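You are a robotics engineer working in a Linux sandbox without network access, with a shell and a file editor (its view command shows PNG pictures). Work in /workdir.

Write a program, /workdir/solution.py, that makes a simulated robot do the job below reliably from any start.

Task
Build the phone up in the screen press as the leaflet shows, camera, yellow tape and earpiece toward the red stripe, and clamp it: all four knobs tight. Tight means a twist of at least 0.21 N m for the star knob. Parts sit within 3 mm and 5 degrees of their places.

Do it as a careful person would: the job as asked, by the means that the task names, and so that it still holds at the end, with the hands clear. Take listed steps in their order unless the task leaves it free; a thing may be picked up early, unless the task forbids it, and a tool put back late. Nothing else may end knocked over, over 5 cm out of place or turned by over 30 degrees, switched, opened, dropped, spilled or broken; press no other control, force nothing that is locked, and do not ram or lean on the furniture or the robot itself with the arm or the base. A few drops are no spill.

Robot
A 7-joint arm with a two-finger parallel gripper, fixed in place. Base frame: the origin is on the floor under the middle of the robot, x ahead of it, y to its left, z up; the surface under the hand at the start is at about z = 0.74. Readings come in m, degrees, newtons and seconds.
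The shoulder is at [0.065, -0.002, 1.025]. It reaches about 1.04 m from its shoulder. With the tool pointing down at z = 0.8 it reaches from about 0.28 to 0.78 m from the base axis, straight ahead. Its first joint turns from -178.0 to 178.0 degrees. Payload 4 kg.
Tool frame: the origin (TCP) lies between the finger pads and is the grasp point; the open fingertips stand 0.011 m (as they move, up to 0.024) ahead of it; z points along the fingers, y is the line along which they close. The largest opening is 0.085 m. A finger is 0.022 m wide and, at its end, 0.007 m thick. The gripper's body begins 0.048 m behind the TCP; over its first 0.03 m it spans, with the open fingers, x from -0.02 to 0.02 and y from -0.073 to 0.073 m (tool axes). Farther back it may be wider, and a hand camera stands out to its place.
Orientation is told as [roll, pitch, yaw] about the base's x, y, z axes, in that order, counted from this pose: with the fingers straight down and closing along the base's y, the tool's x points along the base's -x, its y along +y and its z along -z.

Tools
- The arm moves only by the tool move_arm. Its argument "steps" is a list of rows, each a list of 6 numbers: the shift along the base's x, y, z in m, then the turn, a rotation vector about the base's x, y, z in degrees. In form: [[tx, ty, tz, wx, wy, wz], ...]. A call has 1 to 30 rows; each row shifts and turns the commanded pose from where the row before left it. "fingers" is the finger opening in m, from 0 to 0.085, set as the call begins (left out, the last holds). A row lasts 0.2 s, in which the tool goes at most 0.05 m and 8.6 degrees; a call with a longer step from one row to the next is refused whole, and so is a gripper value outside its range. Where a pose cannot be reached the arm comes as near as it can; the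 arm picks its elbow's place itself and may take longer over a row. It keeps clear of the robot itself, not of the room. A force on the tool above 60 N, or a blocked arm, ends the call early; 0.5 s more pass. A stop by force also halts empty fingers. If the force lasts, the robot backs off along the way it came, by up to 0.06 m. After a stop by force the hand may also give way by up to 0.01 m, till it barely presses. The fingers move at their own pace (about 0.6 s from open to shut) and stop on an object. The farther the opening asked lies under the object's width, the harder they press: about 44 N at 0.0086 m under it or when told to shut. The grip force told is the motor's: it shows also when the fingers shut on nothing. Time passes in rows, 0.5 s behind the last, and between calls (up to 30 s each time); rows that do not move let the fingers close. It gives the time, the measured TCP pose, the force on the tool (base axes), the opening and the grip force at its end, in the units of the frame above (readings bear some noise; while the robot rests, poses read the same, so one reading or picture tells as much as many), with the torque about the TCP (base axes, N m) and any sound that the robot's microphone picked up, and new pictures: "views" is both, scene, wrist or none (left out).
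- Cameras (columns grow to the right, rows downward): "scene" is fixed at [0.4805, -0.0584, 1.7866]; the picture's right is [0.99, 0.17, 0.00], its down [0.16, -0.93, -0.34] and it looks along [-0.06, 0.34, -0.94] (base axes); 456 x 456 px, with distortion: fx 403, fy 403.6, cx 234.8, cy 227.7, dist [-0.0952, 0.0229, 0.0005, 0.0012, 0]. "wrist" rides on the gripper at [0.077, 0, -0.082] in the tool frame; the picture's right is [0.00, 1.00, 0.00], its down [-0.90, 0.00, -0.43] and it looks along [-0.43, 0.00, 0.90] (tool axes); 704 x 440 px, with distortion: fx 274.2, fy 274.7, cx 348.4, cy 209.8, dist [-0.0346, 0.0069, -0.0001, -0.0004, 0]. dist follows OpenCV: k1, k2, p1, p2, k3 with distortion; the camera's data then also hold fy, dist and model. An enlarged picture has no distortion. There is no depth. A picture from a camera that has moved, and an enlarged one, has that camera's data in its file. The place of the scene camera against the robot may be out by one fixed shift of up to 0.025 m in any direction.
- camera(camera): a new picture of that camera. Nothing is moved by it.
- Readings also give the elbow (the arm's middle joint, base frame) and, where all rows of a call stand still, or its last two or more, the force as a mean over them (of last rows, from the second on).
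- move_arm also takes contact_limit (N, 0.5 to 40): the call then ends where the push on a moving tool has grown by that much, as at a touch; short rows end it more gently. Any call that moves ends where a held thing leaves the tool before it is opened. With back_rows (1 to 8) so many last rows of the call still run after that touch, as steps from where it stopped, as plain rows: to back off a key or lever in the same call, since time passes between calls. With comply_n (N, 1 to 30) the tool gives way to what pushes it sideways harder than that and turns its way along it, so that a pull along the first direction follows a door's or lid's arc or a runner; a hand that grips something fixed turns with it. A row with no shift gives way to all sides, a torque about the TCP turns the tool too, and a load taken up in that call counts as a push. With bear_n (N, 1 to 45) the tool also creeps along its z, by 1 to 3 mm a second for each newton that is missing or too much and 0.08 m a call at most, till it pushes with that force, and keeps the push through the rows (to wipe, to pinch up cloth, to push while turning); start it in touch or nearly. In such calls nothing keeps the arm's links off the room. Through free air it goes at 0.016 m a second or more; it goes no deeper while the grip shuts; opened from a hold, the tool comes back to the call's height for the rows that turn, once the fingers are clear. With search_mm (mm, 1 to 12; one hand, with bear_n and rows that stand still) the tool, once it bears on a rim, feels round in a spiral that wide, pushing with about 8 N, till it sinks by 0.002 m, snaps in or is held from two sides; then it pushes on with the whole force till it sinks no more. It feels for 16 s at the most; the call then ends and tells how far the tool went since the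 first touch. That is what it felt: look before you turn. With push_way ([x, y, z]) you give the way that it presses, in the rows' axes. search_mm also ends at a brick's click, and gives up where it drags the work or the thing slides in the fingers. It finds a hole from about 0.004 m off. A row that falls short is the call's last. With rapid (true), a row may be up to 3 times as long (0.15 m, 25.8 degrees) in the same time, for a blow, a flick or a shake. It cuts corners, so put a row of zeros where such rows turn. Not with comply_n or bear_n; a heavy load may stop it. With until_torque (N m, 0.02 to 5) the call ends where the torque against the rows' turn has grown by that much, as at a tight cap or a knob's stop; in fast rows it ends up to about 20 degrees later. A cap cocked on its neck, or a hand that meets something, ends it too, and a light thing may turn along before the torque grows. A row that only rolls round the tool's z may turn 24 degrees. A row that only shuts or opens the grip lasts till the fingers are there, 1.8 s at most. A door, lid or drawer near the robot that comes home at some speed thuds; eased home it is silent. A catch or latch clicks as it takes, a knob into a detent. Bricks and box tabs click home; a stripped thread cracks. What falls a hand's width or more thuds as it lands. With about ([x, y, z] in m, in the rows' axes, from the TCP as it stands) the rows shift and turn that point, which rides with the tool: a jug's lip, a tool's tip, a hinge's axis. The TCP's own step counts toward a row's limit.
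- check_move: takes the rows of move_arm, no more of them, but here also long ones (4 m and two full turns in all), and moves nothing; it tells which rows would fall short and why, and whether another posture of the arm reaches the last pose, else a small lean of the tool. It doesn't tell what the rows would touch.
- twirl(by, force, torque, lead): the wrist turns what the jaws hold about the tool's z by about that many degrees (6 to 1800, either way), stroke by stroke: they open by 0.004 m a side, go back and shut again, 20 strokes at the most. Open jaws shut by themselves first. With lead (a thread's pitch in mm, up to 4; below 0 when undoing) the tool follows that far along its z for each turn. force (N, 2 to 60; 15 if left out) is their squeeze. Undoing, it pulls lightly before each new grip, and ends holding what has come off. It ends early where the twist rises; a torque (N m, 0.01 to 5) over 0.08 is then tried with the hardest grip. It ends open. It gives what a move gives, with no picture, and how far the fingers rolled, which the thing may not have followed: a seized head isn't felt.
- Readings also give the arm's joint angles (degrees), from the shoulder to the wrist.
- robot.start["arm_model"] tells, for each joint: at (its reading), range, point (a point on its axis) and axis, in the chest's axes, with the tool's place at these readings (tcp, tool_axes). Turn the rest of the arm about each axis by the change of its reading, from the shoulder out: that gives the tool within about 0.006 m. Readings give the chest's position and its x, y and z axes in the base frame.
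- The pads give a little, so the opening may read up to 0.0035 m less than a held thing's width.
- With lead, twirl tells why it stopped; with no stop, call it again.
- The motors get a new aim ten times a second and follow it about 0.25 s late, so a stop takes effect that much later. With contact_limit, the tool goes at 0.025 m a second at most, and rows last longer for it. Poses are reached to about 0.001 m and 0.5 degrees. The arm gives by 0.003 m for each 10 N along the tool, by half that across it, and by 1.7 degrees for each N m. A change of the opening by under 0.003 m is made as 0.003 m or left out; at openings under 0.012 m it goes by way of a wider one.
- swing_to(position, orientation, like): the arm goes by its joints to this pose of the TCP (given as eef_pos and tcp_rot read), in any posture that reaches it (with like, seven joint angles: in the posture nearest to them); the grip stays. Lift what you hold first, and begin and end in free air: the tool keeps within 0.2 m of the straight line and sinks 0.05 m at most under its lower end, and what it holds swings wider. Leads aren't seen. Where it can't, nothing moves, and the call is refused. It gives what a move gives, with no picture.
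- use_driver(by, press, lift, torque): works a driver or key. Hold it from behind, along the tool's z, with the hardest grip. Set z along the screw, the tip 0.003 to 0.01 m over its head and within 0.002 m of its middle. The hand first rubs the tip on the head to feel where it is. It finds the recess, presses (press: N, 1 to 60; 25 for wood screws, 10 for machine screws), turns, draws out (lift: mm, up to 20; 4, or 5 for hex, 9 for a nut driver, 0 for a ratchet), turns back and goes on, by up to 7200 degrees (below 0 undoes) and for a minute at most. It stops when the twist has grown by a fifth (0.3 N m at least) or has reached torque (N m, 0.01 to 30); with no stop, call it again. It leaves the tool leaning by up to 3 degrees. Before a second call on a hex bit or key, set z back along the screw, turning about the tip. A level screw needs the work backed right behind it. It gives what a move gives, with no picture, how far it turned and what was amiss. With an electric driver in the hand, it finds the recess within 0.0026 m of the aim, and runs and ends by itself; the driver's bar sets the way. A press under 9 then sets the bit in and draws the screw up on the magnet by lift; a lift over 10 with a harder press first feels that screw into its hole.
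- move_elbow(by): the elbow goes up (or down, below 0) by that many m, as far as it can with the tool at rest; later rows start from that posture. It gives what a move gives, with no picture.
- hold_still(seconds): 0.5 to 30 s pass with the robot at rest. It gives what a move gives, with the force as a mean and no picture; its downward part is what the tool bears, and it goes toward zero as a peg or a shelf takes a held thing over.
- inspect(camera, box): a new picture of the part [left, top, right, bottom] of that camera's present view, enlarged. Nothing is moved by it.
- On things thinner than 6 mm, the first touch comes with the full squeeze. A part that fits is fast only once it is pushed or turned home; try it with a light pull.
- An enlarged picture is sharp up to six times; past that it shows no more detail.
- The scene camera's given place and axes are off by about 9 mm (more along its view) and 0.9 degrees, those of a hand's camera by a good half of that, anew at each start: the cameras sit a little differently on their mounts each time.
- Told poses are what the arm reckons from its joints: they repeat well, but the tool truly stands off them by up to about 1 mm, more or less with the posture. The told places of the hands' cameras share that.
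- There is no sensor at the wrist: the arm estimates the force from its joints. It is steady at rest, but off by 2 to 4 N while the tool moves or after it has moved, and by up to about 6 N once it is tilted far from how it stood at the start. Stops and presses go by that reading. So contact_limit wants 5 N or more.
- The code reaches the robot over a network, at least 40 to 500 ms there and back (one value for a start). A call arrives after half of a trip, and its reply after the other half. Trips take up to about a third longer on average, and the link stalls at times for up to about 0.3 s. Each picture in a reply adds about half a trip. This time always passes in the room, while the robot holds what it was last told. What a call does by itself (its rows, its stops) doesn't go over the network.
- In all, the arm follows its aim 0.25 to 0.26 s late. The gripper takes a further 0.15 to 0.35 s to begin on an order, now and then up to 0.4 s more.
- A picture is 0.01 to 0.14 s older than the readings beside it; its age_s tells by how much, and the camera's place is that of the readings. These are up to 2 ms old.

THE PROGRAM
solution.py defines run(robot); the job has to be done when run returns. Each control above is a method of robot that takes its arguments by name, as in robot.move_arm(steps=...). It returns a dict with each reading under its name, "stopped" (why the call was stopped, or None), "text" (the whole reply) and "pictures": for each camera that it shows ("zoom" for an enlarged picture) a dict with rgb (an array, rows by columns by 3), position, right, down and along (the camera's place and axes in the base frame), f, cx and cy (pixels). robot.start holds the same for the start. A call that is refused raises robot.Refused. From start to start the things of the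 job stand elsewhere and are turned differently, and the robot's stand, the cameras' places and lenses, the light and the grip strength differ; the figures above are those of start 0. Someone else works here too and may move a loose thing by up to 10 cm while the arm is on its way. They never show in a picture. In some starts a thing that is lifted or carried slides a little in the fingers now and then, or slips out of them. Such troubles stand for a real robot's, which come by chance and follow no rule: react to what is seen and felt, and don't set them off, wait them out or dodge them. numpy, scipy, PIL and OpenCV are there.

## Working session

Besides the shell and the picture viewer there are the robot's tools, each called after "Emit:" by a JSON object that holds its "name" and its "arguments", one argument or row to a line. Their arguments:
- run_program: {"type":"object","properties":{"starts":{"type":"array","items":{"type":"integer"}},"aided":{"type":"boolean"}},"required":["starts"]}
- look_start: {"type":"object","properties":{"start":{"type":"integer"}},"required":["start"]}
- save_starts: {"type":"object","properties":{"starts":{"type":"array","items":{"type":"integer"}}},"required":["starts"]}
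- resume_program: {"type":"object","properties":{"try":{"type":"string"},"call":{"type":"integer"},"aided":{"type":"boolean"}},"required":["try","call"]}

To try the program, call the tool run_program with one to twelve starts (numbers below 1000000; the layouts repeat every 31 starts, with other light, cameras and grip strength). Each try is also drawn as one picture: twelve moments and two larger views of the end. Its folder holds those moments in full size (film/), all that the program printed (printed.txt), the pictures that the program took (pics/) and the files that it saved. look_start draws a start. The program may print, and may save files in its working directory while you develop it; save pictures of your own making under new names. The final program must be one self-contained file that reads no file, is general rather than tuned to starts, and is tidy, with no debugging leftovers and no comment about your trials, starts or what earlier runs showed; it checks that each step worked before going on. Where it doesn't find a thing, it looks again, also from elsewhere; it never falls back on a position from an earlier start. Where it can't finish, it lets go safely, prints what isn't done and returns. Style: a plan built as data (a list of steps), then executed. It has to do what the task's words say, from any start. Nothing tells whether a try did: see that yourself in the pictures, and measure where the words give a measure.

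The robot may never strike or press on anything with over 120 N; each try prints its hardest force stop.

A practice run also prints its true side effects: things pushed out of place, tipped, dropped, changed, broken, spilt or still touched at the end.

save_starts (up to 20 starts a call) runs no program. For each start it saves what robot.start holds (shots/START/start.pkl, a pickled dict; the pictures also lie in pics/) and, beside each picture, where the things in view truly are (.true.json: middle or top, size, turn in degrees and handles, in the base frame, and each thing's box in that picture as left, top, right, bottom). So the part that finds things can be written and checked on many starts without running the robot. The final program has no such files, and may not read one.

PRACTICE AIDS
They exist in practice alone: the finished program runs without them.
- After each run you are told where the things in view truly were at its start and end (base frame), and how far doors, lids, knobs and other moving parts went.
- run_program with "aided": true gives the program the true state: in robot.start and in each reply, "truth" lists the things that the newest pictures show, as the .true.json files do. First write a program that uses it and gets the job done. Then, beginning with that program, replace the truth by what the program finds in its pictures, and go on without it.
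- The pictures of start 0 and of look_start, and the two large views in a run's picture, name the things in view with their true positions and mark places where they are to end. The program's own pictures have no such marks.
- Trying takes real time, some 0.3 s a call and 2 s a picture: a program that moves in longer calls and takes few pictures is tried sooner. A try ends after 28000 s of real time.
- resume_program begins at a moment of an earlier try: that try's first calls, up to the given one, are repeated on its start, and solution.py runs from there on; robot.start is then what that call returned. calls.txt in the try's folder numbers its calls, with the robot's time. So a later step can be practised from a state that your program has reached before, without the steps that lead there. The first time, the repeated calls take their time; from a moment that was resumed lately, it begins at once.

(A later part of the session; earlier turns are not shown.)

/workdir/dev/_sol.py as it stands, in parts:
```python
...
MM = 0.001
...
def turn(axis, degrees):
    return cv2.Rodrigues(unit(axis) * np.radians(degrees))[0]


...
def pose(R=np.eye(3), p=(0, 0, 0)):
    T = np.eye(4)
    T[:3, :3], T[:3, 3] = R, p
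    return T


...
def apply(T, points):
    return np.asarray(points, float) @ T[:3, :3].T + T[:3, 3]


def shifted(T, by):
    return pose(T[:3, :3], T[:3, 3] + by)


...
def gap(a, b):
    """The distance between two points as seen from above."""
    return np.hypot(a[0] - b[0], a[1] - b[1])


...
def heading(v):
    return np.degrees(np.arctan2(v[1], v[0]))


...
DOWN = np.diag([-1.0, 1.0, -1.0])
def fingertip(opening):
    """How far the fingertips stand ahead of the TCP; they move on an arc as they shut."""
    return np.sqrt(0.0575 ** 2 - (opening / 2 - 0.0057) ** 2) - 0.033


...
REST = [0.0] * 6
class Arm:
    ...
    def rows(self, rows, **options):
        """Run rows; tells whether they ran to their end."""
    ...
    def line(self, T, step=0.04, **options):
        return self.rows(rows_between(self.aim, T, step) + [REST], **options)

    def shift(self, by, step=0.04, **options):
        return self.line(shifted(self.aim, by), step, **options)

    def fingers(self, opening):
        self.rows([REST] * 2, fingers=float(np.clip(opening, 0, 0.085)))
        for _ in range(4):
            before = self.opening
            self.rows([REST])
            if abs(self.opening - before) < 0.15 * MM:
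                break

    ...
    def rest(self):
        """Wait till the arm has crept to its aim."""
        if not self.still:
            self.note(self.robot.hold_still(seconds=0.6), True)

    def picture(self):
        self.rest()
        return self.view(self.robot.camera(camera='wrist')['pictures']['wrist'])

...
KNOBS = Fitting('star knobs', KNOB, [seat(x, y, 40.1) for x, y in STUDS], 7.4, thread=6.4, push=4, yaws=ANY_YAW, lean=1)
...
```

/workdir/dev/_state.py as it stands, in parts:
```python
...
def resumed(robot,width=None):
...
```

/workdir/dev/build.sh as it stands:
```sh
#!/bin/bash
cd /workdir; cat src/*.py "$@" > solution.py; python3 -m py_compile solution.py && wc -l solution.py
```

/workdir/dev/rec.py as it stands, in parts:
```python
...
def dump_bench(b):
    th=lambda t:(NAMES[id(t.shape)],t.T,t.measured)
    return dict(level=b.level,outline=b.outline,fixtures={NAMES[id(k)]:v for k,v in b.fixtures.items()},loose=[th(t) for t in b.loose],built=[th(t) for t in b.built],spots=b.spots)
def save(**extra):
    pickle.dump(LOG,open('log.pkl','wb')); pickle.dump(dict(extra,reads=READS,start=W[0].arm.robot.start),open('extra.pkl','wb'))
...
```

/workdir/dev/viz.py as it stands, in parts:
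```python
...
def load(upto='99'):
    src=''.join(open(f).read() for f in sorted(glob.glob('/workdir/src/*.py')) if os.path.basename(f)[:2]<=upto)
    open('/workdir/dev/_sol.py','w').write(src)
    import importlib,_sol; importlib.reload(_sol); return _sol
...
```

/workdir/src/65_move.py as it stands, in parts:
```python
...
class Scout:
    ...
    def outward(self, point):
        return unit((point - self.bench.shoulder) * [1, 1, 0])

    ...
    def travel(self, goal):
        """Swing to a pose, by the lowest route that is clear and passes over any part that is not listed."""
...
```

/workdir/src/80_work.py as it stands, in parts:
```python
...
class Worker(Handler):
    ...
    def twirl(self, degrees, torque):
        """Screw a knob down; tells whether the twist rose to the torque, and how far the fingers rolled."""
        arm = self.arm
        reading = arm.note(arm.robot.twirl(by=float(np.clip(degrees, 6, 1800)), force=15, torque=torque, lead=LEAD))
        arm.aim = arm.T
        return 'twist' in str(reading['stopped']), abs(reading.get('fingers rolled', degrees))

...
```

Emit:
{"name": "resume_program", "arguments": {
  "try": "031_start5",
  "call": 1246,
  "aided": true
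}}

```text
start 5: the program crashed; ended at 2663 s after 63 calls; force stops 0; side effects: none; picture: runs/032_start5/film.png
truly, at the start (base frame, m): gold phone housing middle [0.19, 0.412, 0.76], turned -40.0 degrees; blue logic board middle [0.097, 0.529, 0.758], turned -40.0 degrees; flat phone battery middle [0.167, 0.613, 0.758], turned -40.0 degrees; new phone screen middle [0.248, 0.481, 0.758], turned -40.0 degrees; orange pressure pad middle [0.306, 0.55, 0.76], turned -40.0 degrees; blue corner stop middle [0.649, 0.001, 0.759], turned 133.0 degrees; blue corner stop middle [0.299, 0.267, 0.751], turned 19.0 degrees; blue corner stop middle [0.427, 0.098, 0.751], turned -120.0 degrees; blue corner stop middle [0.538, 0.337, 0.746], turned -143.0 degrees; clamp bar middle [0.553, 0.26, 0.761], turned -45.0 degrees; clamp bar middle [0.593, 0.221, 0.761], turned -45.0 degrees; yellow spacer middle [0.772, 0.16, 0.753], turned -142.0 degrees; yellow spacer middle [0.651, 0.139, 0.753], turned 4.0 degrees; yellow spacer middle [0.724, 0.017, 0.745], turned -17.0 degrees; yellow spacer middle [0.739, 0.32, 0.745], turned -4.0 degrees; star knob middle [0.677, 0.3, 0.754], turned 138.0 degrees
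truly, at the end (base frame, m): gold phone housing middle [0.403, 0.361, 0.762], turned -45.0 degrees; new phone screen middle [0.403, 0.361, 0.768], turned -45.0 degrees; orange pressure pad middle [0.404, 0.36, 0.774], turned 135.0 degrees; blue corner stop middle [0.34, 0.384, 0.76], turned 135.0 degrees; blue corner stop middle [0.38, 0.424, 0.76], turned 44.0 degrees; blue corner stop middle [0.426, 0.297, 0.76], turned -135.0 degrees; blue corner stop middle [0.466, 0.337, 0.761], turned -44.0 degrees; clamp bar middle [0.426, 0.338, 0.783], turned 135.0 degrees; clamp bar middle [0.381, 0.383, 0.784], turned 136.0 degrees; yellow spacer middle [0.459, 0.371, 0.793], turned -133.0 degrees; yellow spacer middle [0.348, 0.349, 0.792], turned 30.0 degrees; yellow spacer middle [0.393, 0.305, 0.793], turned -106.0 degrees; yellow spacer middle [0.413, 0.416, 0.796], turned -96.0 degrees; star knob middle [0.459, 0.371, 0.811], turned 154.0 degrees; star knob middle [0.392, 0.305, 0.811], turned -106.0 degrees; star knob middle [0.414, 0.416, 0.811], turned -53.0 degrees




























































































































































































































































































































































































































































































































































































































































































































































































































































































































































































































































































































































































































































































































































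
























































































































































































































































































































































































































































































































































































































Traceback (most recent call last):
  File "solution.py", line 2217, in run
    arm.fingers(0.042); w.travel(shifted(T,0.03*Z)); print('knob',truth(S0)); arm.line(T,0.005,contact_limit=10)
                        ~~~~~~~~^^^^^^^^^^^^^^^^^^^
  File "solution.py", line 1488, in travel
    raise Trouble('no clear way for the arm')
<run_path>.Trouble: no clear way for the arm
```

```bash
cd /workdir; grep -v '^$' runs/032_start5/printed.txt | cut -c1-330
```

```text
knob {'name': 'star knob', 'centre': [0.459, 0.371, 0.811], 'size': [0.029, 0.029, 0.02], 'yaw': 154.0, 'tilt': 0, 'foot_top_z': [0.801, 0.821]}
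   #1255 twirl {'by': 1200.0, 'force': 15, 'torque': 0.08, 'lead': 1.25} -> None [346.4 349.7 824.4] F [-1.8, -1.1, -0.9] M [0.01, -0.36, -0.18] op 42.1  {'fingers rolled': 1030.0, 'strokes': 6}
   #1256 twirl {'by': 1200.0, 'force': 15, 'torque': 0.08, 'lead': 1.25} -> the twist at the wrist rose to the torque asked for [346.5 350.  824.5] F [-1.5, 0.1, -1.6] M [0.02, -0.27, -0.27] op 42.1  {'fingers rolled': 0.0, 'strokes': 2}
: 2
stopped: the twist at the wrist rose to the torque asked for
open [0.01, -0.22, -0.18] 154.0
shut [-0.13, -0.16, -0.09] 0.0277 27.0 154.0
  roll 5 yaw 16.2 M [0.0, -0.17, 0.04] op 28.1 26.9 
  roll 10 yaw 11.6 M [0.01, 0.01, 0.01] op 28.1 26.8 154.0
  roll 15 yaw 6.5 M [-0.1, -0.11, -0.03] op 28.1 26.6 
  roll 20 yaw 1.3 M [-0.08, -0.19, 0.01] op 28.1 26.9 154.0
  roll 25 yaw -3.6 M [-0.03, -0.25, 0.09] op 28.5 26.9 
  roll 30 yaw -8.8 M [-0.33, -0.37, 0.02] op 28.5 26.7 154.0
  roll 35 yaw -9.6 M [-0.28, -0.28, 0.0] op 28.5 27.1 
  roll 40 yaw -9.7 M [-0.11, -0.45, -0.14] op 28.5 26.6 154.0
  roll 45 yaw -9.7 M [-0.13, -0.41, -0.14] op 28.5 26.8 
  roll 50 yaw -9.7 M [-0.05, -0.46, -0.17] op 28.5 27.3 154.0
  roll 55 yaw -9.9 M [0.15, -0.57, -0.25] op 28.5 26.8 
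  roll 60 yaw -9.9 M [0.09, -0.62, -0.2] op 28.5 26.5 154.0
  roll 65 yaw -9.9 M [0.04, -0.6, -0.19] op 28.5 26.7 
  roll 70 yaw -9.9 M [0.09, -0.64, -0.23] op 28.5 27.0 154.0
  roll 75 yaw -9.9 M [0.09, -0.63, -0.19] op 28.5 26.6 
  roll 80 yaw -9.9 M [0.07, -0.65, -0.19] op 28.5 27.4 154.0
  roll 85 yaw -9.9 M [0.08, -0.7, -0.23] op 28.5 26.9 
  roll 90 yaw -9.9 M [0.08, -0.69, -0.25] op 28.5 27.0 154.0
  roll 95 yaw -10.0 M [0.12, -0.68, -0.24] op 28.5 26.5 
  roll 100 yaw -9.9 M [0.07, -0.65, -0.22] op 28.5 26.8 154.0
open [-0.14, -0.32, -0.21] {'name': 'star knob', 'centre': [0.459, 0.371, 0.811], 'size': [0.029, 0.029, 0.02], 'yaw': 154.0, 'tilt': 0, 'foot_top_z': [0.801, 0.821]}
Traceback (most recent call last):
  File "solution.py", line 2217, in run
    arm.fingers(0.042); w.travel(shifted(T,0.03*Z)); print('knob',truth(S0)); arm.line(T,0.005,contact_limit=10)
                        ~~~~~~~~^^^^^^^^^^^^^^^^^^^
  File "solution.py", line 1488, in travel
    raise Trouble('no clear way for the arm')
<run_path>.Trouble: no clear way for the arm
```

```bash
cd /workdir; python3 - <<'E'
import pickle
E=pickle.load(open('/workdir/runs/032_start5/extra.pkl','rb'))
print(E['start']['arm_model']['range'])
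for c,n,k,o in E['reads']:
    if 'joint angles' in o and n!='camera' and (c<1290): print(c,n,o['tcp_rot'],o['joint angles'],o.get('stopped'),o['wrist_torque'])
print(o['text'][:700])
E
```

```text
[[-175.0, 175.0], [-126.0, 126.0], [-175.0, 175.0], [2.0, 145.0], [-175.0, 175.0], [-117.0, 117.0], [-175.0, 175.0]]
1248 hold_still [0.3, 0.1, 150.6] [50.3, 28.6, 0.8, 97.5, -0.3, 54.2, -78.9] None [0.04, -0.24, -0.12]
1249 move_arm [0.3, 0.1, 150.6] [50.3, 28.6, 0.8, 97.5, -0.3, 54.2, -78.9] None [0.05, -0.24, -0.12]
1250 move_arm [0.3, 0.1, 150.6] [50.3, 28.6, 0.8, 97.5, -0.3, 54.2, -78.9] None [0.04, -0.25, -0.11]
1251 swing_to [0.1, -0.1, 20.8] [48.3, 32.0, -3.3, 101.1, 2.4, 46.9, 148.1] None [-0.03, -0.11, -0.21]
1252 hold_still [0.1, 0.0, 20.8] [48.3, 32.0, -3.3, 101.1, 2.4, 46.9, 148.0] None [-0.03, -0.11, -0.22]
1254 move_arm [0.1, 0.0, 20.8] [48.1, 34.9, -3.5, 102.8, 3.0, 42.3, 147.5] None [0.05, -0.11, -0.11]
1255 twirl [0.9, -0.1, 70.3] [74.8, 39.5, 38.0, 103.8, -32.7, 48.6, -130.1] None [0.01, -0.36, -0.18]
1256 twirl [0.6, -0.1, 70.3] [75.1, 39.4, 38.1, 103.9, -32.6, 48.3, -130.5] the twist at the wrist rose to the torque asked for [0.02, -0.27, -0.27]
1257 move_arm [0.0, 0.0, 21.1] [84.7, 44.9, 54.6, 104.1, -44.4, 55.3, -169.5] None [0.01, -0.22, -0.17]
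1258 hold_still [0.0, 0.0, 21.2] [84.6, 44.9, 54.6, 104.2, -44.4, 55.2, -169.4] None [0.01, -0.22, -0.18]
1260 move_arm [-0.3, 0.0, 21.2] [84.8, 45.0, 54.7, 104.1, -44.2, 55.3, -169.6] None [-0.17, -0.1, -0.12]
1261 move_arm [-0.3, 0.0, 21.2] [84.8, 45.0, 54.7, 104.1, -44.2, 55.4, -169.6] None [-0.13, -0.16, -0.09]
1262 hold_still [-0.2, 0.0, 21.2] [84.8, 45.0, 54.7, 104.1, -44.2, 55.3, -169.6] None [-0.14, -0.13, -0.1]
1264 move_arm [0.1, 0.1, 16.2] [86.7, 47.0, 59.1, 104.3, -48.0, 57.9, -171.2] None [0.0, -0.17, 0.04]
1265 move_arm [0.2, 0.1, 11.6] [88.7, 49.4, 63.8, 104.4, -51.5, 60.9, -172.8] None [0.01, 0.01, 0.01]
1266 hold_still [0.2, 0.1, 11.4] [88.7, 49.5, 63.8, 104.4, -51.5, 61.0, -173.0] None [-0.02, -0.03, -0.1]
1268 move_arm [0.2, 0.1, 6.5] [90.8, 52.8, 69.4, 104.6, -55.6, 65.0, -174.6] None [-0.1, -0.11, -0.03]
1269 move_arm [0.0, 0.0, 1.3] [93.5, 59.5, 78.8, 104.5, -62.0, 73.2, -174.9] None [-0.08, -0.19, 0.01]
1270 hold_still [0.0, 0.0, 1.2] [93.6, 59.5, 78.8, 104.6, -62.0, 73.2, -175.1] None [-0.07, -0.23, -0.07]
1272 move_arm [0.2, 0.1, -3.6] [94.9, 68.8, 90.0, 104.7, -69.6, 84.8, -174.8] None [-0.03, -0.25, 0.09]
1273 move_arm [0.3, -0.1, -8.8] [93.0, 85.4, 108.7, 104.9, -80.8, 106.7, -174.8] None [-0.33, -0.37, 0.02]
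1274 hold_still [0.3, -0.1, -9.0] [93.0, 85.4, 108.7, 104.8, -80.8, 106.7, -175.1] None [-0.18, -0.46, -0.15]
1276 move_arm [0.3, -0.2, -9.6] [90.3, 92.8, 117.5, 104.8, -85.8, 117.1, -174.9] None [-0.28, -0.28, 0.0]
1277 move_arm [0.3, -0.2, -9.7] [90.3, 92.8, 117.5, 104.8, -85.8, 117.1, -175.0] None [-0.11, -0.45, -0.14]
1278 hold_still [0.3, -0.2, -9.7] [90.3, 92.8, 117.5, 104.8, -85.8, 117.1, -175.0] None [-0.07, -0.46, -0.13]
1280 move_arm [0.3, -0.2, -9.7] [90.3, 92.8, 117.5, 104.9, -85.8, 117.0, -174.9] None [-0.13, -0.41, -0.14]
1281 move_arm [0.4, -0.3, -9.7] [90.4, 92.8, 117.5, 105.0, -85.8, 117.0, -174.9] None [-0.05, -0.46, -0.17]
1282 hold_still [0.4, -0.4, -9.8] [90.5, 92.8, 117.5, 105.1, -85.8, 116.9, -174.9] None [-0.09, -0.49, -0.15]
1284 move_arm [0.2, -0.4, -9.9] [90.5, 92.8, 117.5, 104.8, -85.7, 116.9, -175.2] None [0.15, -0.57, -0.25]
1285 move_arm [0.2, -0.4, -9.9] [90.5, 92.8, 117.5, 104.9, -85.6, 116.9, -175.2] None [0.09, -0.62, -0.2]
1286 hold_still [0.2, -0.4, -9.9] [90.5, 92.8, 117.5, 104.9, -85.6, 116.9, -175.2] None [0.07, -0.58, -0.2]
1288 move_arm [0.2, -0.4, -9.9] [90.6, 92.8, 117.5, 104.9, -85.6, 116.8, -175.2] None [0.04, -0.6, -0.19]
1289 move_arm [0.2, -0.5, -9.9] [90.6, 92.8, 117.5, 104.9, -85.6, 116.8, -175.2] None [0.09, -0.64, -0.23]
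t: 2663.2
eef_pos: [0.3399, 0.3485, 0.8592]
tcp_rot: [-0.3, 0.6, -10.0]
wrist_force: [-0.2, 1.2, -1.3]
mean force: [-0.2, 1.14, -1.31]
wrist_torque: [-0.1, 0.01, -0.14]
opening: 0.0425
gripper_force: 0.1
joint angles: [91.2, 87.3, 116.9, 103.1, -80.1, 116.0, -175.2]
elbow: [0.0658, 0.421, 1.039]
joints allow a turn about the tool's z of: [0.0, -360.0]
chest position: [-0.0, 0.0001, 1.0247]
chest axes: [[1.0, 0.0, 0.0], [0.0, 1.0, 0.0], [0.0, 0.0, 1.0]]
```

```bash
cd /workdir; cat > dev/t8.py <<'E'
def run(robot):
    w=resumed(robot); arm=w.arm; b=w.bench; P=b.press
    seats=[P@KNOBS.seats[k] for k in (0,2,1,3)]
    def truth(T):
        arm.picture(); t=[t for t in arm.robot.truth if 'knob' in t['name']]
        t=min(t,key=lambda t:gap(t['centre'],T[:3,3])); return (t['yaw'],t['centre'][2]) if gap(t['centre'],T[:3,3])<.01 else None
    def go(S0,up):
        T=pose(turn(Z,heading(w.outward(S0[:3,3]))-90+30)@DOWN,apply(S0,[0,0,up*MM+fingertip(0.0285)]))
        arm.fingers(0.042); w.travel(shifted(T,0.03*Z)); print('knob',truth(S0)); arm.line(T,0.005,contact_limit=10)
    try:
        for S0 in seats:
            go(S0,7)
            for _ in range(3):
                if w.twirl(800,0.08)[0]: break
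                if _==0: break
            arm.shift(0.03*Z)
        for rnd in range(2):
          for S0 in seats[1:]+seats[:1]:
            go(S0,5)
            arm.rest(); print('open',arm.reading['wrist_torque'],truth(S0))
            arm.fingers(0); print('shut',arm.reading['wrist_torque'],arm.opening,arm.reading['gripper_force'],truth(S0))
            for k in range(16 if rnd==0 else 6):
                arm.rows([[0,0,0,0,0,-7]]*(2 if rnd==0 else 1)+[REST]*3); r=arm.reading
                print('  roll','yaw %.1f'%r['tcp_rot'][2],'j',r['joint angles'][2::4],'M',r['wrist_torque'],'op %.1f'%(arm.opening*1e3),r['gripper_force'],truth(S0) if S0 is not seats[0] else '')
            arm.fingers(0.042); print('open',arm.reading['wrist_torque'],truth(S0))
            arm.shift(0.03*Z)
    except Exception:
        import traceback; print('CRASH',traceback.format_exc())
    finally:
        save(bench=dump_bench(w.bench),mount=w.arm.mount); print('\n'*3000)
E
dev/build.sh dev/rec.py dev/_state.py dev/t8.py
```

```text
2236 solution.py
```

Emit:
{"name": "resume_program", "arguments": {
  "try": "031_start5",
  "call": 1246,
  "aided": true
}}

```text
start 5: the program ran to its end; ended at 3302 s after 402 calls; force stops 0; side effects: none; picture: runs/033_start5/film.png
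truly, at the start (base frame, m): gold phone housing middle [0.19, 0.412, 0.76], turned -40.0 degrees; blue logic board middle [0.097, 0.529, 0.758], turned -40.0 degrees; flat phone battery middle [0.167, 0.613, 0.758], turned -40.0 degrees; new phone screen middle [0.248, 0.481, 0.758], turned -40.0 degrees; orange pressure pad middle [0.306, 0.55, 0.76], turned -40.0 degrees; blue corner stop middle [0.649, 0.001, 0.759], turned 133.0 degrees; blue corner stop middle [0.299, 0.267, 0.751], turned 19.0 degrees; blue corner stop middle [0.427, 0.098, 0.751], turned -120.0 degrees; blue corner stop middle [0.538, 0.337, 0.746], turned -143.0 degrees; clamp bar middle [0.553, 0.26, 0.761], turned -45.0 degrees; clamp bar middle [0.593, 0.221, 0.761], turned -45.0 degrees; yellow spacer middle [0.772, 0.16, 0.753], turned -142.0 degrees; yellow spacer middle [0.651, 0.139, 0.753], turned 4.0 degrees; yellow spacer middle [0.724, 0.017, 0.745], turned -17.0 degrees; yellow spacer middle [0.739, 0.32, 0.745], turned -4.0 degrees; star knob middle [0.677, 0.3, 0.754], turned 138.0 degrees
truly, at the end (base frame, m): gold phone housing middle [0.403, 0.361, 0.762], turned -45.0 degrees; new phone screen middle [0.403, 0.361, 0.767], turned -45.0 degrees; orange pressure pad middle [0.403, 0.36, 0.774], turned 135.0 degrees; blue corner stop middle [0.34, 0.384, 0.76], turned 135.0 degrees; blue corner stop middle [0.38, 0.424, 0.76], turned 44.0 degrees; blue corner stop middle [0.426, 0.298, 0.76], turned -135.0 degrees; blue corner stop middle [0.466, 0.337, 0.76], turned -45.0 degrees; clamp bar middle [0.426, 0.338, 0.783], turned 135.0 degrees; clamp bar middle [0.381, 0.384, 0.783], turned 135.0 degrees; yellow spacer middle [0.459, 0.372, 0.793], turned -134.0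 degrees; yellow spacer middle [0.348, 0.351, 0.793], turned 30.0 degrees; yellow spacer middle [0.393, 0.305, 0.793], turned -106.0 degrees; yellow spacer middle [0.413, 0.417, 0.793], turned -98.0 degrees; star knob middle [0.459, 0.371, 0.808], turned -49.0 degrees; star knob middle [0.392, 0.305, 0.808], turned 79.0 degrees; star knob middle [0.414, 0.416, 0.808], turned 89.0 degrees
```

```bash
cd /workdir; grep -v '^$' runs/033_start5/printed.txt | sed -e "s/'force': 15, //; s/, 'lead': 1.25//" | cut -c1-200
```

```text
knob None
   #1255 twirl {'by': 800.0, 'torque': 0.08} -> None [346.3 349.7 825.1] F [-1.2, 0.3, -1.0] M [0.09, -0.18, -0.21] op 41.7  {'fingers rolled': 800.0, 'strokes': 5}
knob (154.0, 0.811)
   #1264 twirl {'by': 800.0, 'torque': 0.08} -> None [457.9 371.1 825.5] F [-1.0, -0.2, -1.6] M [0.04, -0.03, -0.28] op 41.7  {'fingers rolled': 800.0, 'strokes': 5}
knob (-106.0, 0.811)
   #1273 twirl {'by': 800.0, 'torque': 0.08} -> None [391.4 304.  824.8] F [0.2, 0.0, -0.1] M [0.07, 0.04, -0.12] op 42.1  {'fingers rolled': 800.0, 'strokes': 5}
knob (-53.0, 0.811)
   #1282 twirl {'by': 800.0, 'torque': 0.08} -> None [413.  417.  825.3] F [-1.9, 0.2, -0.6] M [-0.12, -0.24, -0.27] op 41.3  {'fingers rolled': 800.0, 'strokes': 5}
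knob (73.0, 0.808)
open [-0.08, -0.12, -0.03] (73.0, 0.808)
shut [-0.08, -0.09, -0.06] 0.0285 26.8 (73.0, 0.808)
  roll yaw -30.7 j [3.5, 108.9] M [0.06, -0.15, -0.19] op 28.5 26.7 (60.0, 0.808)
  roll yaw -45.0 j [6.8, 96.8] M [-0.05, 0.01, -0.11] op 28.5 26.7 (46.0, 0.808)
  roll yaw -59.0 j [10.0, 85.0] M [-0.01, -0.17, -0.08] op 28.5 27.0 (32.0, 0.808)
  roll yaw -73.0 j [15.0, 74.4] M [0.0, -0.15, -0.11] op 28.5 27.2 (18.0, 0.808)
  roll yaw -86.7 j [18.1, 62.8] M [-0.04, -0.06, 0.0] op 28.5 26.7 (4.0, 0.808)
  roll yaw -100.7 j [21.3, 50.8] M [-0.17, 0.07, -0.02] op 28.5 26.8 (-10.0, 0.808)
  roll yaw -114.7 j [24.5, 38.8] M [-0.07, -0.35, 0.03] op 28.5 26.8 (-24.0, 0.808)
  roll yaw -128.7 j [29.1, 27.9] M [-0.08, -0.2, 0.08] op 28.5 26.7 (-33.0, 0.808)
  roll yaw -142.5 j [32.3, 15.7] M [-0.04, -0.05, -0.08] op 27.7 27.0 (-36.0, 0.808)
  roll yaw -156.3 j [35.3, 3.7] M [-0.09, 0.02, 0.04] op 28.1 26.8 (-45.0, 0.808)
  roll yaw -170.6 j [38.2, -8.7] M [-0.14, -0.26, 0.04] op 28.5 26.8 (-45.0, 0.808)
  roll yaw 175.6 j [42.2, -19.9] M [0.03, -0.41, 0.21] op 28.1 27.1 (-46.0, 0.808)
  roll yaw 161.5 j [45.0, -32.4] M [-0.13, -0.27, -0.02] op 28.5 26.8 (-46.0, 0.808)
  roll yaw 147.4 j [49.1, -44.3] M [-0.42, -0.24, 0.22] op 27.7 26.7 (-47.0, 0.808)
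  roll yaw 133.6 j [51.5, -56.6] M [-0.12, -0.09, 0.15] op 28.5 26.9 (-48.0, 0.808)
  roll yaw 119.2 j [54.2, -69.6] M [-0.24, -0.01, -0.03] op 27.7 27.1 (-48.0, 0.808)
open [-0.08, -0.21, -0.16] (-48.0, 0.808)
knob (174.0, 0.808)
open [0.04, -0.14, -0.16] (174.0, 0.808)
shut [0.02, -0.14, -0.14] 0.0281 27.1 (174.0, 0.808)
  roll yaw -31.3 j [4.7, 110.0] M [-0.17, -0.06, -0.14] op 28.1 26.6 (160.0, 0.808)
  roll yaw -45.1 j [8.0, 98.8] M [-0.18, -0.12, -0.06] op 28.1 26.8 (147.0, 0.808)
  roll yaw -59.2 j [11.5, 87.3] M [-0.21, 0.0, -0.01] op 28.1 27.2 (133.0, 0.808)
  roll yaw -73.1 j [16.3, 77.2] M [-0.05, -0.34, -0.02] op 27.7 27.3 (120.0, 0.808)
  roll yaw -87.2 j [19.8, 65.6] M [-0.21, -0.12, -0.08] op 27.7 27.1 (108.0, 0.808)
  roll yaw -100.6 j [23.2, 54.3] M [-0.28, -0.2, 0.29] op 27.7 27.1 (96.0, 0.808)
  roll yaw -114.8 j [27.8, 43.7] M [-0.26, -0.12, 0.19] op 28.5 26.1 (89.0, 0.808)
  roll yaw -129.1 j [31.0, 32.3] M [-0.14, -0.23, 0.06] op 28.5 26.6 (88.0, 0.808)
  roll yaw -142.6 j [34.2, 21.0] M [-0.13, -0.27, 0.29] op 28.1 26.8 (88.0, 0.808)
  roll yaw -157.0 j [38.9, 10.0] M [0.12, -0.02, -0.01] op 28.5 26.6 (88.0, 0.808)
  roll yaw -170.8 j [42.0, -1.4] M [-0.18, -0.07, 0.18] op 28.1 26.9 (87.0, 0.808)
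  roll yaw 175.1 j [46.7, -12.1] M [-0.22, -0.31, 0.01] op 28.5 26.8 (87.0, 0.808)
  roll yaw 161.2 j [50.0, -24.3] M [-0.28, -0.32, 0.14] op 27.7 26.9 (87.0, 0.808)
  roll yaw 146.9 j [53.1, -36.6] M [-0.05, 0.09, 0.2] op 28.5 27.2 (86.0, 0.808)
  roll yaw 133.0 j [56.0, -48.4] M [-0.19, -0.21, 0.09] op 27.7 26.3 (86.0, 0.808)
  roll yaw 119.1 j [59.9, -59.6] M [-0.04, -0.28, 0.24] op 28.5 26.9 (86.0, 0.808)
open [-0.03, -0.09, -0.05] (86.0, 0.808)
knob (-134.0, 0.808)
open [-0.37, -0.19, -0.07] (-134.0, 0.808)
shut [-0.4, -0.13, -0.06] 0.0285 26.6 (-134.0, 0.808)
  roll yaw -24.2 j [4.5, 109.1] M [-0.1, -0.09, -0.01] op 28.5 27.1 (-148.0, 0.808)
  roll yaw -38.3 j [7.7, 97.2] M [-0.11, -0.18, -0.08] op 28.5 27.1 (-162.0, 0.808)
  roll yaw -52.4 j [12.5, 86.3] M [-0.01, -0.31, -0.19] op 28.5 26.8 (-177.0, 0.808)
  roll yaw -66.2 j [15.6, 74.5] M [0.07, -0.22, -0.25] op 28.5 26.9 (170.0, 0.808)
  roll yaw -80.3 j [18.8, 62.5] M [-0.07, -0.25, -0.12] op 28.5 26.6 (155.0, 0.808)
  roll yaw -94.2 j [23.3, 51.6] M [-0.28, -0.3, -0.21] op 28.5 26.6 (142.0, 0.808)
  roll yaw -108.0 j [26.4, 39.8] M [-0.15, -0.38, -0.11] op 28.5 26.7 (128.0, 0.808)
  roll yaw -122.2 j [29.4, 27.6] M [-0.05, -0.18, 0.07] op 28.5 26.5 (114.0, 0.808)
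  roll yaw -135.7 j [33.8, 16.8] M [-0.11, -0.14, 0.05] op 28.5 26.5 (101.0, 0.808)
  roll yaw -150.2 j [36.9, 4.1] M [-0.19, -0.24, 0.02] op 28.1 27.2 (100.0, 0.808)
  roll yaw -163.7 j [40.9, -6.8] M [-0.23, -0.09, 0.15] op 28.1 26.7 (95.0, 0.808)
  roll yaw -177.7 j [43.7, -19.1] M [-0.23, -0.13, 0.02] op 28.5 26.6 (91.0, 0.808)
  roll yaw 168.1 j [46.6, -31.7] M [-0.4, -0.35, -0.1] op 27.7 26.9 (91.0, 0.808)
  roll yaw 154.1 j [50.5, -43.7] M [0.0, -0.06, 0.21] op 28.5 26.8 (90.0, 0.808)
  roll yaw 140.0 j [52.9, -56.3] M [0.05, -0.17, -0.18] op 28.1 26.8 (90.0, 0.808)
  roll yaw 126.4 j [55.4, -68.7] M [0.05, -0.01, 0.08] op 28.5 26.6 (90.0, 0.808)
open [-0.25, -0.14, -0.13] (90.0, 0.808)
knob None
open [0.07, -0.23, -0.08] None
shut [-0.01, -0.25, -0.11] 0.0285 26.7 None
  roll yaw -23.1 j [4.4, 109.7] M [0.04, -0.21, -0.23] op 28.5 27.0 
  roll yaw -37.1 j [7.9, 98.1] M [-0.31, -0.11, -0.12] op 28.5 26.9 
  roll yaw -51.1 j [12.9, 88.6] M [-0.28, -0.14, -0.01] op 28.5 26.6 
  roll yaw -64.9 j [16.2, 77.3] M [-0.11, -0.1, -0.13] op 28.5 26.6 
  roll yaw -79.0 j [19.5, 65.8] M [-0.11, -0.19, -0.09] op 28.5 26.5 
  roll yaw -93.0 j [22.8, 54.4] M [-0.07, 0.04, -0.09] op 27.7 26.0 
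  roll yaw -107.0 j [28.0, 44.2] M [0.02, -0.31, 0.34] op 27.7 26.5 
  roll yaw -120.6 j [31.2, 32.9] M [0.22, 0.08, 0.05] op 28.1 26.9 
  roll yaw -134.9 j [34.5, 21.2] M [-0.17, -0.16, 0.0] op 28.5 26.7 
  roll yaw -148.6 j [39.1, 10.5] M [-0.11, -0.29, 0.1] op 28.1 27.0 
  roll yaw -162.9 j [42.3, -1.5] M [-0.21, -0.31, 0.14] op 28.5 27.4 
  roll yaw -176.8 j [45.6, -13.3] M [0.01, -0.17, 0.01] op 27.7 27.2 
  roll yaw 169.3 j [49.9, -24.5] M [0.28, -0.47, -0.13] op 28.5 26.7 
  roll yaw 155.1 j [52.7, -36.5] M [-0.14, -0.1, 0.05] op 27.7 27.2 
  roll yaw 141.2 j [56.9, -47.6] M [-0.41, -0.05, 0.17] op 28.5 26.8 
  roll yaw 127.0 j [59.5, -59.9] M [0.05, -0.11, 0.06] op 28.1 26.8 
open [0.01, -0.2, -0.05] None
knob (-48.0, 0.808)
open [-0.04, -0.21, -0.19] (-48.0, 0.808)
shut [-0.22, -0.08, -0.22] 0.0285 26.7 (-48.0, 0.808)
  roll yaw -23.7 j [0.8, 114.0] M [0.11, -0.32, 0.09] op 28.5 27.2 (-48.0, 0.808)
  roll yaw -30.8 j [2.4, 108.1] M [-0.24, -0.07, -0.14] op 27.7 26.6 (-48.0, 0.808)
  roll yaw -37.0 j [3.8, 102.8] M [0.01, -0.17, 0.15] op 28.1 26.9 (-48.0, 0.808)
  roll yaw -44.5 j [7.2, 97.6] M [-0.11, 0.04, 0.05] op 28.5 26.9 (-49.0, 0.808)
  roll yaw -51.7 j [8.9, 91.3] M [-0.18, 0.18, -0.26] op 28.5 26.4 (-49.0, 0.808)
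  roll yaw -58.8 j [10.5, 85.2] M [-0.01, -0.29, -0.06] op 28.1 26.5 (-49.0, 0.808)
open [-0.21, -0.17, -0.13] (-49.0, 0.808)
knob (86.0, 0.808)
open [-0.05, -0.41, -0.04] (86.0, 0.808)
shut [0.0, -0.42, -0.09] 0.0277 27.3 (86.0, 0.808)
  roll yaw -23.6 j [2.7, 116.0] M [0.0, -0.47, 0.26] op 28.1 27.4 (84.0, 0.808)
  roll yaw -31.0 j [4.6, 110.0] M [-0.08, -0.3, 0.17] op 28.1 26.6 (80.0, 0.808)
  roll yaw -37.9 j [6.3, 104.2] M [-0.17, 0.05, 0.06] op 28.5 27.2 (80.0, 0.808)
  roll yaw -45.0 j [8.1, 98.6] M [0.02, -0.6, -0.04] op 28.5 27.0 (80.0, 0.808)
  roll yaw -52.3 j [9.5, 93.0] M [0.01, -0.34, -0.17] op 28.1 26.8 (80.0, 0.808)
  roll yaw -58.9 j [11.1, 87.6] M [-0.29, -0.1, -0.02] op 28.1 26.9 (79.0, 0.808)
open [0.03, -0.37, -0.2] (79.0, 0.808)
knob (90.0, 0.808)
open [0.01, -0.15, -0.16] (90.0, 0.808)
shut [0.01, -0.14, -0.28] 0.0281 26.3 (90.0, 0.808)
  roll yaw -16.7 j [0.0, 113.9] M [-0.2, -0.47, 0.24] op 27.7 26.3 (90.0, 0.808)
  roll yaw -23.8 j [1.7, 107.6] M [-0.25, -0.04, 0.08] op 28.5 26.5 (90.0, 0.808)
  roll yaw -30.6 j [3.2, 101.9] M [-0.03, -0.05, 0.27] op 28.5 26.7 (89.0, 0.808)
  roll yaw -38.0 j [5.0, 95.8] M [-0.07, -0.3, 0.08] op 28.1 26.8 (89.0, 0.808)
  roll yaw -45.0 j [7.9, 90.8] M [0.02, -0.08, -0.04] op 27.7 26.6 (89.0, 0.808)
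  roll yaw -51.7 j [9.4, 85.2] M [-0.02, -0.15, 0.18] op 28.1 27.0 (89.0, 0.808)
open [-0.04, -0.36, -0.22] (89.0, 0.808)
knob None
open [0.0, 0.0, -0.25] None
shut [0.14, -0.07, -0.23] 0.0285 26.5 None
  roll yaw -15.7 j [1.8, 115.2] M [0.2, -0.31, 0.02] op 28.5 26.4 
  roll yaw -23.3 j [3.7, 109.1] M [-0.27, -0.16, -0.16] op 28.1 26.9 
  roll yaw -29.8 j [5.3, 103.7] M [0.12, -0.09, 0.08] op 28.1 26.7 
  roll yaw -36.6 j [8.2, 99.4] M [-0.23, -0.08, -0.03] op 28.5 26.6 
  roll yaw -43.9 j [9.9, 93.5] M [-0.14, -0.32, 0.05] op 28.5 27.0 
  roll yaw -51.0 j [11.7, 87.6] M [-0.04, -0.24, -0.02] op 28.1 26.9 
open [0.1, -0.28, -0.26] None
```

```bash
cd /workdir; for s in 5 6 8 9; do echo "## $s"; grep -v '^$' runs/031_start$s/printed.txt | grep -B5 -A3 -E '^(corner|clamp bars|spacers|star knobs|logic|battery|screen|pressure|housing).*: |REFUSED' | grep -vE ' sight| settle' | cut -c1-190; done
```

```text
## 5
 measure #229 p59 0.85 high -0.0 [-0.08  0.45 -0.3 ] [ 0.9 -0.1 -1.2]
 inspect #229 p59 True
 examine_small #236 p62 STOP True [641.8   2.9 757.2] yaw -47.6 tilt 0.0
 choose #236 p62 w21+12 0>0 seat
corner stops: the part is not where it was
 examine_small #248 p66 STOP True [427.6  93.2 749.2] yaw 59.9 tilt 0.0
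 choose #248 p66 w21+12 0>0 seat
   #255 move_arm {'contact_limit': 8} -> stopped in row 6: the force on the tool changed by as much as was asked; the commanded pose now lies on the row's line, as far along as the tool got 
corner stops: the fingers met something on their way to the part
 examine_small #259 p68 STOP False [641.8   2.9 757.2] yaw -47.6 tilt 0.0
 examine_small #266 p71 STOP True [669.6  74.6 753.7] yaw -79.9 tilt 90.0
 choose #266 p71 w23+12 50>41 down [586.3  77.9 765.9] yaw 132.8 tilt 52.8
--
 let_go #316 [322.3 -67.3   8. ] yaw -112.8 tilt 49.6 F [-2.1 -1.5  0.4]
 examine_small #327 p83 STOP True [568.8  70.1 760.4] yaw -135.3 tilt 90.0
 choose #327 p83 w23+12 30>51 down [573.7  82.3 765.3] yaw -47.2 tilt 52.8
 regard #339 p85 0.80 [-0.24  0.61 -0.14  0.09 -0.02 -0.15]
 pick #340 p85 op 22.6 grip 22
   REFUSED swing_to it found no way there; nothing moved
 regard #348 p86 0.82 [-0.49 -0.03  0.37 -0.   -0.02  0.02]
 let_go #350 [318.5 -76.5   7.3] yaw -2.1 tilt 52.9 F [-1.7 -0.2 -1.1]
 examine_small #357 p87 STOP False [579.6  79.8 764.1] yaw 0.0 tilt 0.0
--
 measure #435 p107 0.79 high 0.6 [-0.04  0.53  0.02] [1.6 1.1 0.4]
 inspect #435 p107 True
 examine_small #443 p110 STOP True [427.7  93.2 749.2] yaw 59.9 tilt 0.0
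 choose #443 p110 w21+12 0>0 seat
   #450 move_arm {'contact_limit': 8} -> stopped in row 6: the force on the tool changed by as much as was asked; the commanded pose now lies on the row's line, as far along as the tool got 
corner stops: the fingers met something on their way to the part
 examine_small #458 p114 STOP True [427.7  93.  749.2] yaw 59.6 tilt 0.0
 choose #458 p114 w21+12 15>15 seat
 regard #469 p116 0.89 [ 0.17 -0.01 -0.05 -0.02  0.01  0.02]
## 6
 inspect #869 p265 True
 examine_small #876 p268 KNOB True [591.   95.4 748.4] yaw 46.8 tilt 0.0
 choose #876 p268 w28+12 0>0 seat
 regard #887 p270 0.77 [ 0.35  0.11 -0.48 -0.09 -1.93 -0.49]
 pick #888 p270 op 28.5 grip 33
star knobs: the part does not sit in the fingers as it should
 let_go #897 [320.7 -54.   -9.5] yaw 92.3 tilt 1.7 F [ 0.3 -0.8 -0.1]
 put_back #900 p271 
 examine_small #907 p274 KNOB True [591.5  95.1 748.4] yaw -1.0 tilt 0.0
## 8
 regard #573 p183 0.63 [ 0.01  0.   -0.   -0.    0.   -0.01]
 lower #578 p184 short 26.2 lag [-0.3   0.    2.76] F [0.1 0.8 4.1]
   #579 move_arm {'bear_n': 10, 'search_mm': 3} -> stopped in row 3: it sank and bears again, or is held from two sides; the commanded pose is now the measured one [372.6 374.8 807.6] F [-0.
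 lower #581 p184 short 3.1 lag [0.5 0.9 2.6] F [-1.5 -0.1  5. ]
clamp bars: the part does not sit in the fingers as it should
 let_go #587 [233.1  53.4  -2.4] yaw -179.5 tilt 1.1 F [0.  1.2 0.3]
 put_back #590 p185 
 examine_flat #597 p188 BAR True [592.8 219.5 756.5] yaw 135.1 tilt 0.0 0.95
--
 measure #694 p217 0.94 high 0.5 [ 0.12 -0.18  0.4 ] [ 0.  -0.5  0.2]
 inspect #694 p217 True
 examine_small #701 p220 SPACER True [435.5 533.5 740.5] yaw 171.5 tilt 0.0
 choose #701 p220 w19+12 0>0 seat
spacers: the part is not where it was
 examine_small #715 p224 SPACER True [358.  220.3 740.5] yaw -27.4 tilt 0.0
 choose #715 p224 w19+12 0>0 seat
 regard #726 p226 0.96 [-0.24  0.04  0.   -0.    0.05  0.  ]
--
 inspect #972 p300 True
 examine_small #979 p303 KNOB True [460.3  65.  740.5] yaw 42.8 tilt 0.0
 choose #979 p303 w28+12 0>0 seat
 regard #990 p305 0.73 [ 0.01  0.1  -0.    0.    0.03  0.1 ]
 pick #991 p305 op 28.4 grip 30
star knobs: the part does not sit in the fingers as it should
 let_go #1002 [ 249.3 -167.   -17.6] yaw 88.3 tilt 0.3 F [-0.1  0.6  1.5]
 put_back #1005 p306 
 examine_small #1012 p309 KNOB True [461.   64.8 740.5] yaw 28.9 tilt 0.0
## 9
 calibrate #39 p12 [473.5 431.6 759.1] yaw -45.2 tilt 0.0
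== corner stops
 examine_small #46 p15 STOP True [666.3 426.2 750.6] yaw 166.4 tilt 0.0
 choose #46 p15 w21+12 5>5 seat
corner stops: the part is not where it was
 examine_small #59 p19 STOP True [589.  358.7 750.6] yaw -89.3 tilt 0.0
 choose #59 p19 w21+12 0>0 seat
 regard #70 p21 0.76 [-0.08  0.13  0.    0.01  0.05 -0.07]
--
 inspect #905 p273 True
 examine_small #912 p276 KNOB True [817.7 396.5 741.1] yaw 40.4 tilt 0.0
 choose #912 p276 w28+12 25>13 down [261.7 539.  750.7] yaw -177.5 tilt 12.3
 regard #924 p278 0.65 [-0.11  0.29  0.05  0.02 -0.21  0.01]
 pick #925 p278 op 28.5 grip 29
   REFUSED swing_to it found no way there; nothing moved
 regard #932 p279 0.73 [-0.01  0.11 -0.01 -0.01 -0.25  0.01]
 let_go #934 [-225.6  -74.1   -8. ] yaw -132.5 tilt 12.0 F [-0.6 -1.5 -0.2]
 examine_small #944 p282 KNOB True [263.3 537.8 749.1] yaw 0.8 tilt 0.0
--
 measure #980 p293 0.69 high 3.9 [-0.21  0.11  3.5 ] [ 0.9  1.3 40.2]
 inspect #980 p293 True
 examine_small #987 p296 KNOB True [507.8 154.8 741.1] yaw -2.0 tilt 0.0
 choose #987 p296 w28+12 0>0 seat
star knobs: the fingers met something on their way to the part
 examine_small #1004 p300 KNOB True [907.1 377.7 741.1] yaw -0.5 tilt 0.0
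 choose #1004 p300 w28+12 40>29 down [261.9 540.3 750.6] yaw 134.4 tilt 11.2
 regard #1016 p302 0.61 [-0.08  0.19 -0.07  0.02 -0.   -0.02]
--
 measure #1071 p317 0.67 high 3.8 [ 0.12 -0.19  3.46] [-1.  -0.9 24.3]
 inspect #1071 p317 True
 examine_small #1078 p320 KNOB True [507.8 154.6 741.1] yaw 58.0 tilt 0.0
 choose #1078 p320 w28+12 0>0 seat
star knobs: the fingers met something on their way to the part
 examine_small #1093 p324 KNOB True [507.9 154.5 741.1] yaw 57.9 tilt 0.0
 choose #1093 p324 w28+12 0>0 seat
 regard #1104 p326 SLID 0.82 [ 0.17  0.3  -1.74 -0.05 -0.98 -0.49]
```

```bash
cd /workdir; for s in 2 5 6 8 9; do echo "## $s"; grep -v '^$' runs/031_start$s/printed.txt | sed -n '/== housing/,/== spacers/p' | grep -E 'measure|let_go|coax' | cut -c1-100 | paste - - | sed 's/  */ /g'; done
```

```text
## 2
 let_go #273 [-0.5 0.4 4.8] yaw -0.3 tilt 0.1 F [-0.9 0.9 1.2]	 measure #284 p86 0.79 high 0.5 [0.34 0.75 0.29] [-0.3 0.1 0.2]
 let_go #320 [39.6 0.2 15.3] yaw -0.0 tilt 0.3 F [-0.3 0.5 0.3]	 measure #330 p101 0.88 high 0.8 [0.16 0.43 0.47] [-0.3 -0.6 0.8]
 let_go #361 [-13. 0.6 13.9] yaw 0.0 tilt 0.2 F [-0.1 0.7 -0.3]	 measure #372 p116 0.82 high 0.7 [ 0.32 -0.02 0.31] [-0.5 -0.4 0.8]
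 let_go #405 [-0.9 0.3 15.7] yaw 0.2 tilt 0.2 F [-1.5 0.2 1.5]	 measure #416 p131 0.86 high 0.3 [-0.45 0.06 -0.07] [ 0.1 -0.3 -0.1]
 let_go #449 [-0.1 0.5 14.8] yaw 0.1 tilt 0.2 F [ 0.4 -0.4 -0.6]	 measure #459 p146 0.71 high 0.1 [-0.83 0.56 -0.47] [-0.1 -0.5 -0. ]
 let_go #503 [31.7 0.3 24.4] yaw 0.1 tilt 0.1 F [-0.2 -0.4 0.4]	 measure #513 p162 0.88 high 0.4 [0.15 0.63 0.04] [-0.2 -1. -0. ]
 let_go #555 [-31.1 -0.6 22.6] yaw -0.0 tilt 0.2 F [-0.4 0.6 -0.8]	 measure #565 p176 0.90 high -0.0 [ 1. -0.21 -0.24] [-0.1 -0.6 0. ]
## 5
 let_go #535 [-0.5 0.6 5.2] yaw 0.1 tilt 0.2 F [-1. 0.2 -0.7]	 measure #546 p140 0.93 high 0.6 [-0.44 0.38 0.31] [-0.2 0.2 -0.1]
 let_go #579 [39.5 0. 15.6] yaw 0.1 tilt 0.2 F [-0.7 1.2 -0.3]	 measure #589 p155 0.93 high 0.7 [ 0.51 -0.05 0.51] [0.3 0.2 0.6]
 let_go #623 [-12.8 -0. 14.8] yaw 0.1 tilt 0.0 F [-1.1 1.5 -1.4]	 measure #633 p170 0.92 high 0.1 [ 0.35 -0.1 -0.08] [-0.3 0.1 -0.2]
 let_go #666 [ 0. 0.2 15.7] yaw 0.0 tilt 0.2 F [-1.7 1. -0.3]	 measure #677 p185 0.92 high 0.6 [0.36 0.25 0.43] [-0.1 0.1 -0. ]
 let_go #711 [ 0.8 -0.4 15.4] yaw 0.2 tilt 0.1 F [-0.1 1.3 -0.5]	 measure #721 p200 0.77 high -0.3 [ 0.41 -0.27 -0.47] [-0.2 -0.1 0.1]
 let_go #761 [31.7 0.4 24.8] yaw 0.1 tilt 0.2 F [-1.5 0.7 0.6]	 measure #771 p214 0.94 high 0.4 [-0.12 0.68 0.05] [ 0.2 -1.2 0. ]
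 let_go #812 [-32.2 0.3 23.4] yaw 0.1 tilt 0.1 F [-1.3 1.2 -0.2]	 measure #822 p228 0.95 high 0.1 [-0.48 0.35 -0.12] [ 0. 1.1 -0.4]
## 6
 let_go #306 [1. 0.7 5. ] yaw 0.1 tilt 0.1 F [ 0. 1. -0.8]	 measure #317 p93 0.95 high 0.6 [ 0.71 -0.16 0.44] [-0.1 0.1 0.1]
 let_go #348 [39.6 0.1 15.2] yaw 0.1 tilt 0.3 F [ 0.1 -0.6 -1.7]	 measure #358 p108 0.97 high 0.5 [0.56 0.35 0.21] [-0. 0.7 0.4]
 let_go #391 [-13. -0.4 14.5] yaw 0.2 tilt 0.1 F [ 0.8 0.1 -0.3]	 measure #401 p123 0.94 high -0.2 [-0.46 0.17 -0.31] [-0.1 0.2 0.3]
 let_go #435 [-0.4 -0. 15.5] yaw -0.3 tilt 0.0 F [ 0.8 1.1 -1.1]	 measure #445 p138 0.95 high 0.4 [-0.1 -0.18 0.3 ] [-0.2 0. 0.3]
 let_go #479 [ 0.3 -0. 14.8] yaw 0.2 tilt 0.5 F [ 1. -0.3 -0.4]	 measure #489 p153 0.77 high -0.3 [-0.33 -0.96 -0.48] [ 0.1 -0.1 -0. ]
 let_go #529 [32.1 -0. 24.6] yaw -0.1 tilt 0.1 F [0.6 0.6 0.4]	 measure #539 p167 0.97 high -0.1 [-0.28 0.2 -0.23] [-0. 0.5 -0.2]
 let_go #619 [-31.5 -0.4 20. ] yaw 0.0 tilt 0.1 F [-0.7 -0.5 0.6]	 measure #629 p195 0.96 high -0.1 [-0.03 0.3 -0.37] [-0.2 0.4 -0. ]
## 8
 let_go #270 [0.4 0.4 4.9] yaw 0.3 tilt 0.3 F [0.1 1.1 0.4]	 measure #281 p85 0.95 high 0.5 [0.15 0.26 0.32] [-0.2 0.1 -0.1]
 let_go #314 [39.9 -0.1 14.7] yaw 0.1 tilt 0.1 F [-0.6 1.9 -0.1]	 measure #324 p100 0.94 high 0.7 [-0.07 0.13 0.29] [-0.3 0.9 -0.9]
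 let_go #356 [-13.1 -0.2 13.9] yaw -0.2 tilt 0.1 F [-0.5 1. 0.4]	 measure #366 p115 0.86 high 0.1 [-0.27 -0.39 -0.16] [-0.4 0.1 0.5]
 let_go #399 [ 0.1 0.8 14.4] yaw 0.1 tilt 0.2 F [-0.5 1.4 0.4]	 measure #410 p130 0.96 high 0.3 [0.17 0.3 0.27] [-0.1 -0. 0.3]
 let_go #443 [ 0.3 0.5 15.2] yaw 0.2 tilt 0.7 F [0.4 1.1 0.9]	 measure #453 p145 0.77 high -0.5 [-0.1 0.49 -0.63] [ 0.1 -0.1 0.5]
 let_go #494 [32.3 -0.1 24.3] yaw -0.2 tilt 0.3 F [-0.7 1. 0.1]	 measure #504 p159 0.96 high 0.1 [ 0.02 0.07 -0.23] [-0.1 1. -0. ]
 #579 move_arm {'bear_n': 10, 'search_mm': 3} -> stopped in row 3: it sank and bears again, or is 	 let_go #587 [233.1 53.4 -2.4] yaw -179.5 tilt 1.1 F [0. 1.2 0.3]
 let_go #633 [-31.5 0.3 24.6] yaw 0.2 tilt 0.1 F [-0.5 1.3 0.2]	 measure #643 p201 0.96 high 0.3 [ 0.14 0.67 -0.05] [-0.1 1.1 0.1]
## 9
 let_go #343 [0.2 0.3 5.2] yaw 0.4 tilt 0.2 F [-0.3 -0.5 -0.5]	 measure #354 p100 0.97 high 0.8 [0.48 0.2 0.61] [-0.3 -0. -0.3]
 let_go #394 [39.3 0.2 15.7] yaw -0.3 tilt 0.1 F [ 0.2 -0.2 -1. ]	 measure #404 p119 0.93 high 0.5 [0.42 0.42 0.22] [-0.5 -0.1 -0.8]
 let_go #436 [-12.6 0.4 15.1] yaw -0.2 tilt 0.2 F [-0.1 -0.5 -1.1]	 measure #447 p134 0.96 high -0.1 [-0.37 0.26 -0.24] [-0.1 0.1 -1.1]
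 let_go #480 [ 0.3 0.5 14.5] yaw 0.1 tilt 0.3 F [ 1.1 -0.7 -1.3]	 measure #491 p149 0.89 high 0.7 [0.37 0.58 0.44] [-0.2 0.2 0. ]
 let_go #525 [-0.1 0.5 15.4] yaw 0.3 tilt 0.1 F [ 0.8 -1. -1.2]	 measure #535 p164 0.80 high -0.4 [-0.22 -0.82 -0.5 ] [-0.1 0. 0.2]
 let_go #575 [32.1 0.6 24.3] yaw 0.0 tilt 0.2 F [ 0.4 -0.3 -0.7]	 measure #585 p178 0.93 high -1.2 [ 0.04 0.44 -1.42] [ 0. -1. -0.1]
 let_go #657 [-31.3 0.6 25.1] yaw 0.1 tilt 0.2 F [ 1.2 -0.9 -1. ]	 measure #667 p203 0.93 high -0.5 [ 0.64 0.63 -1.04] [ 0.4 -0.4 -0.3]
```

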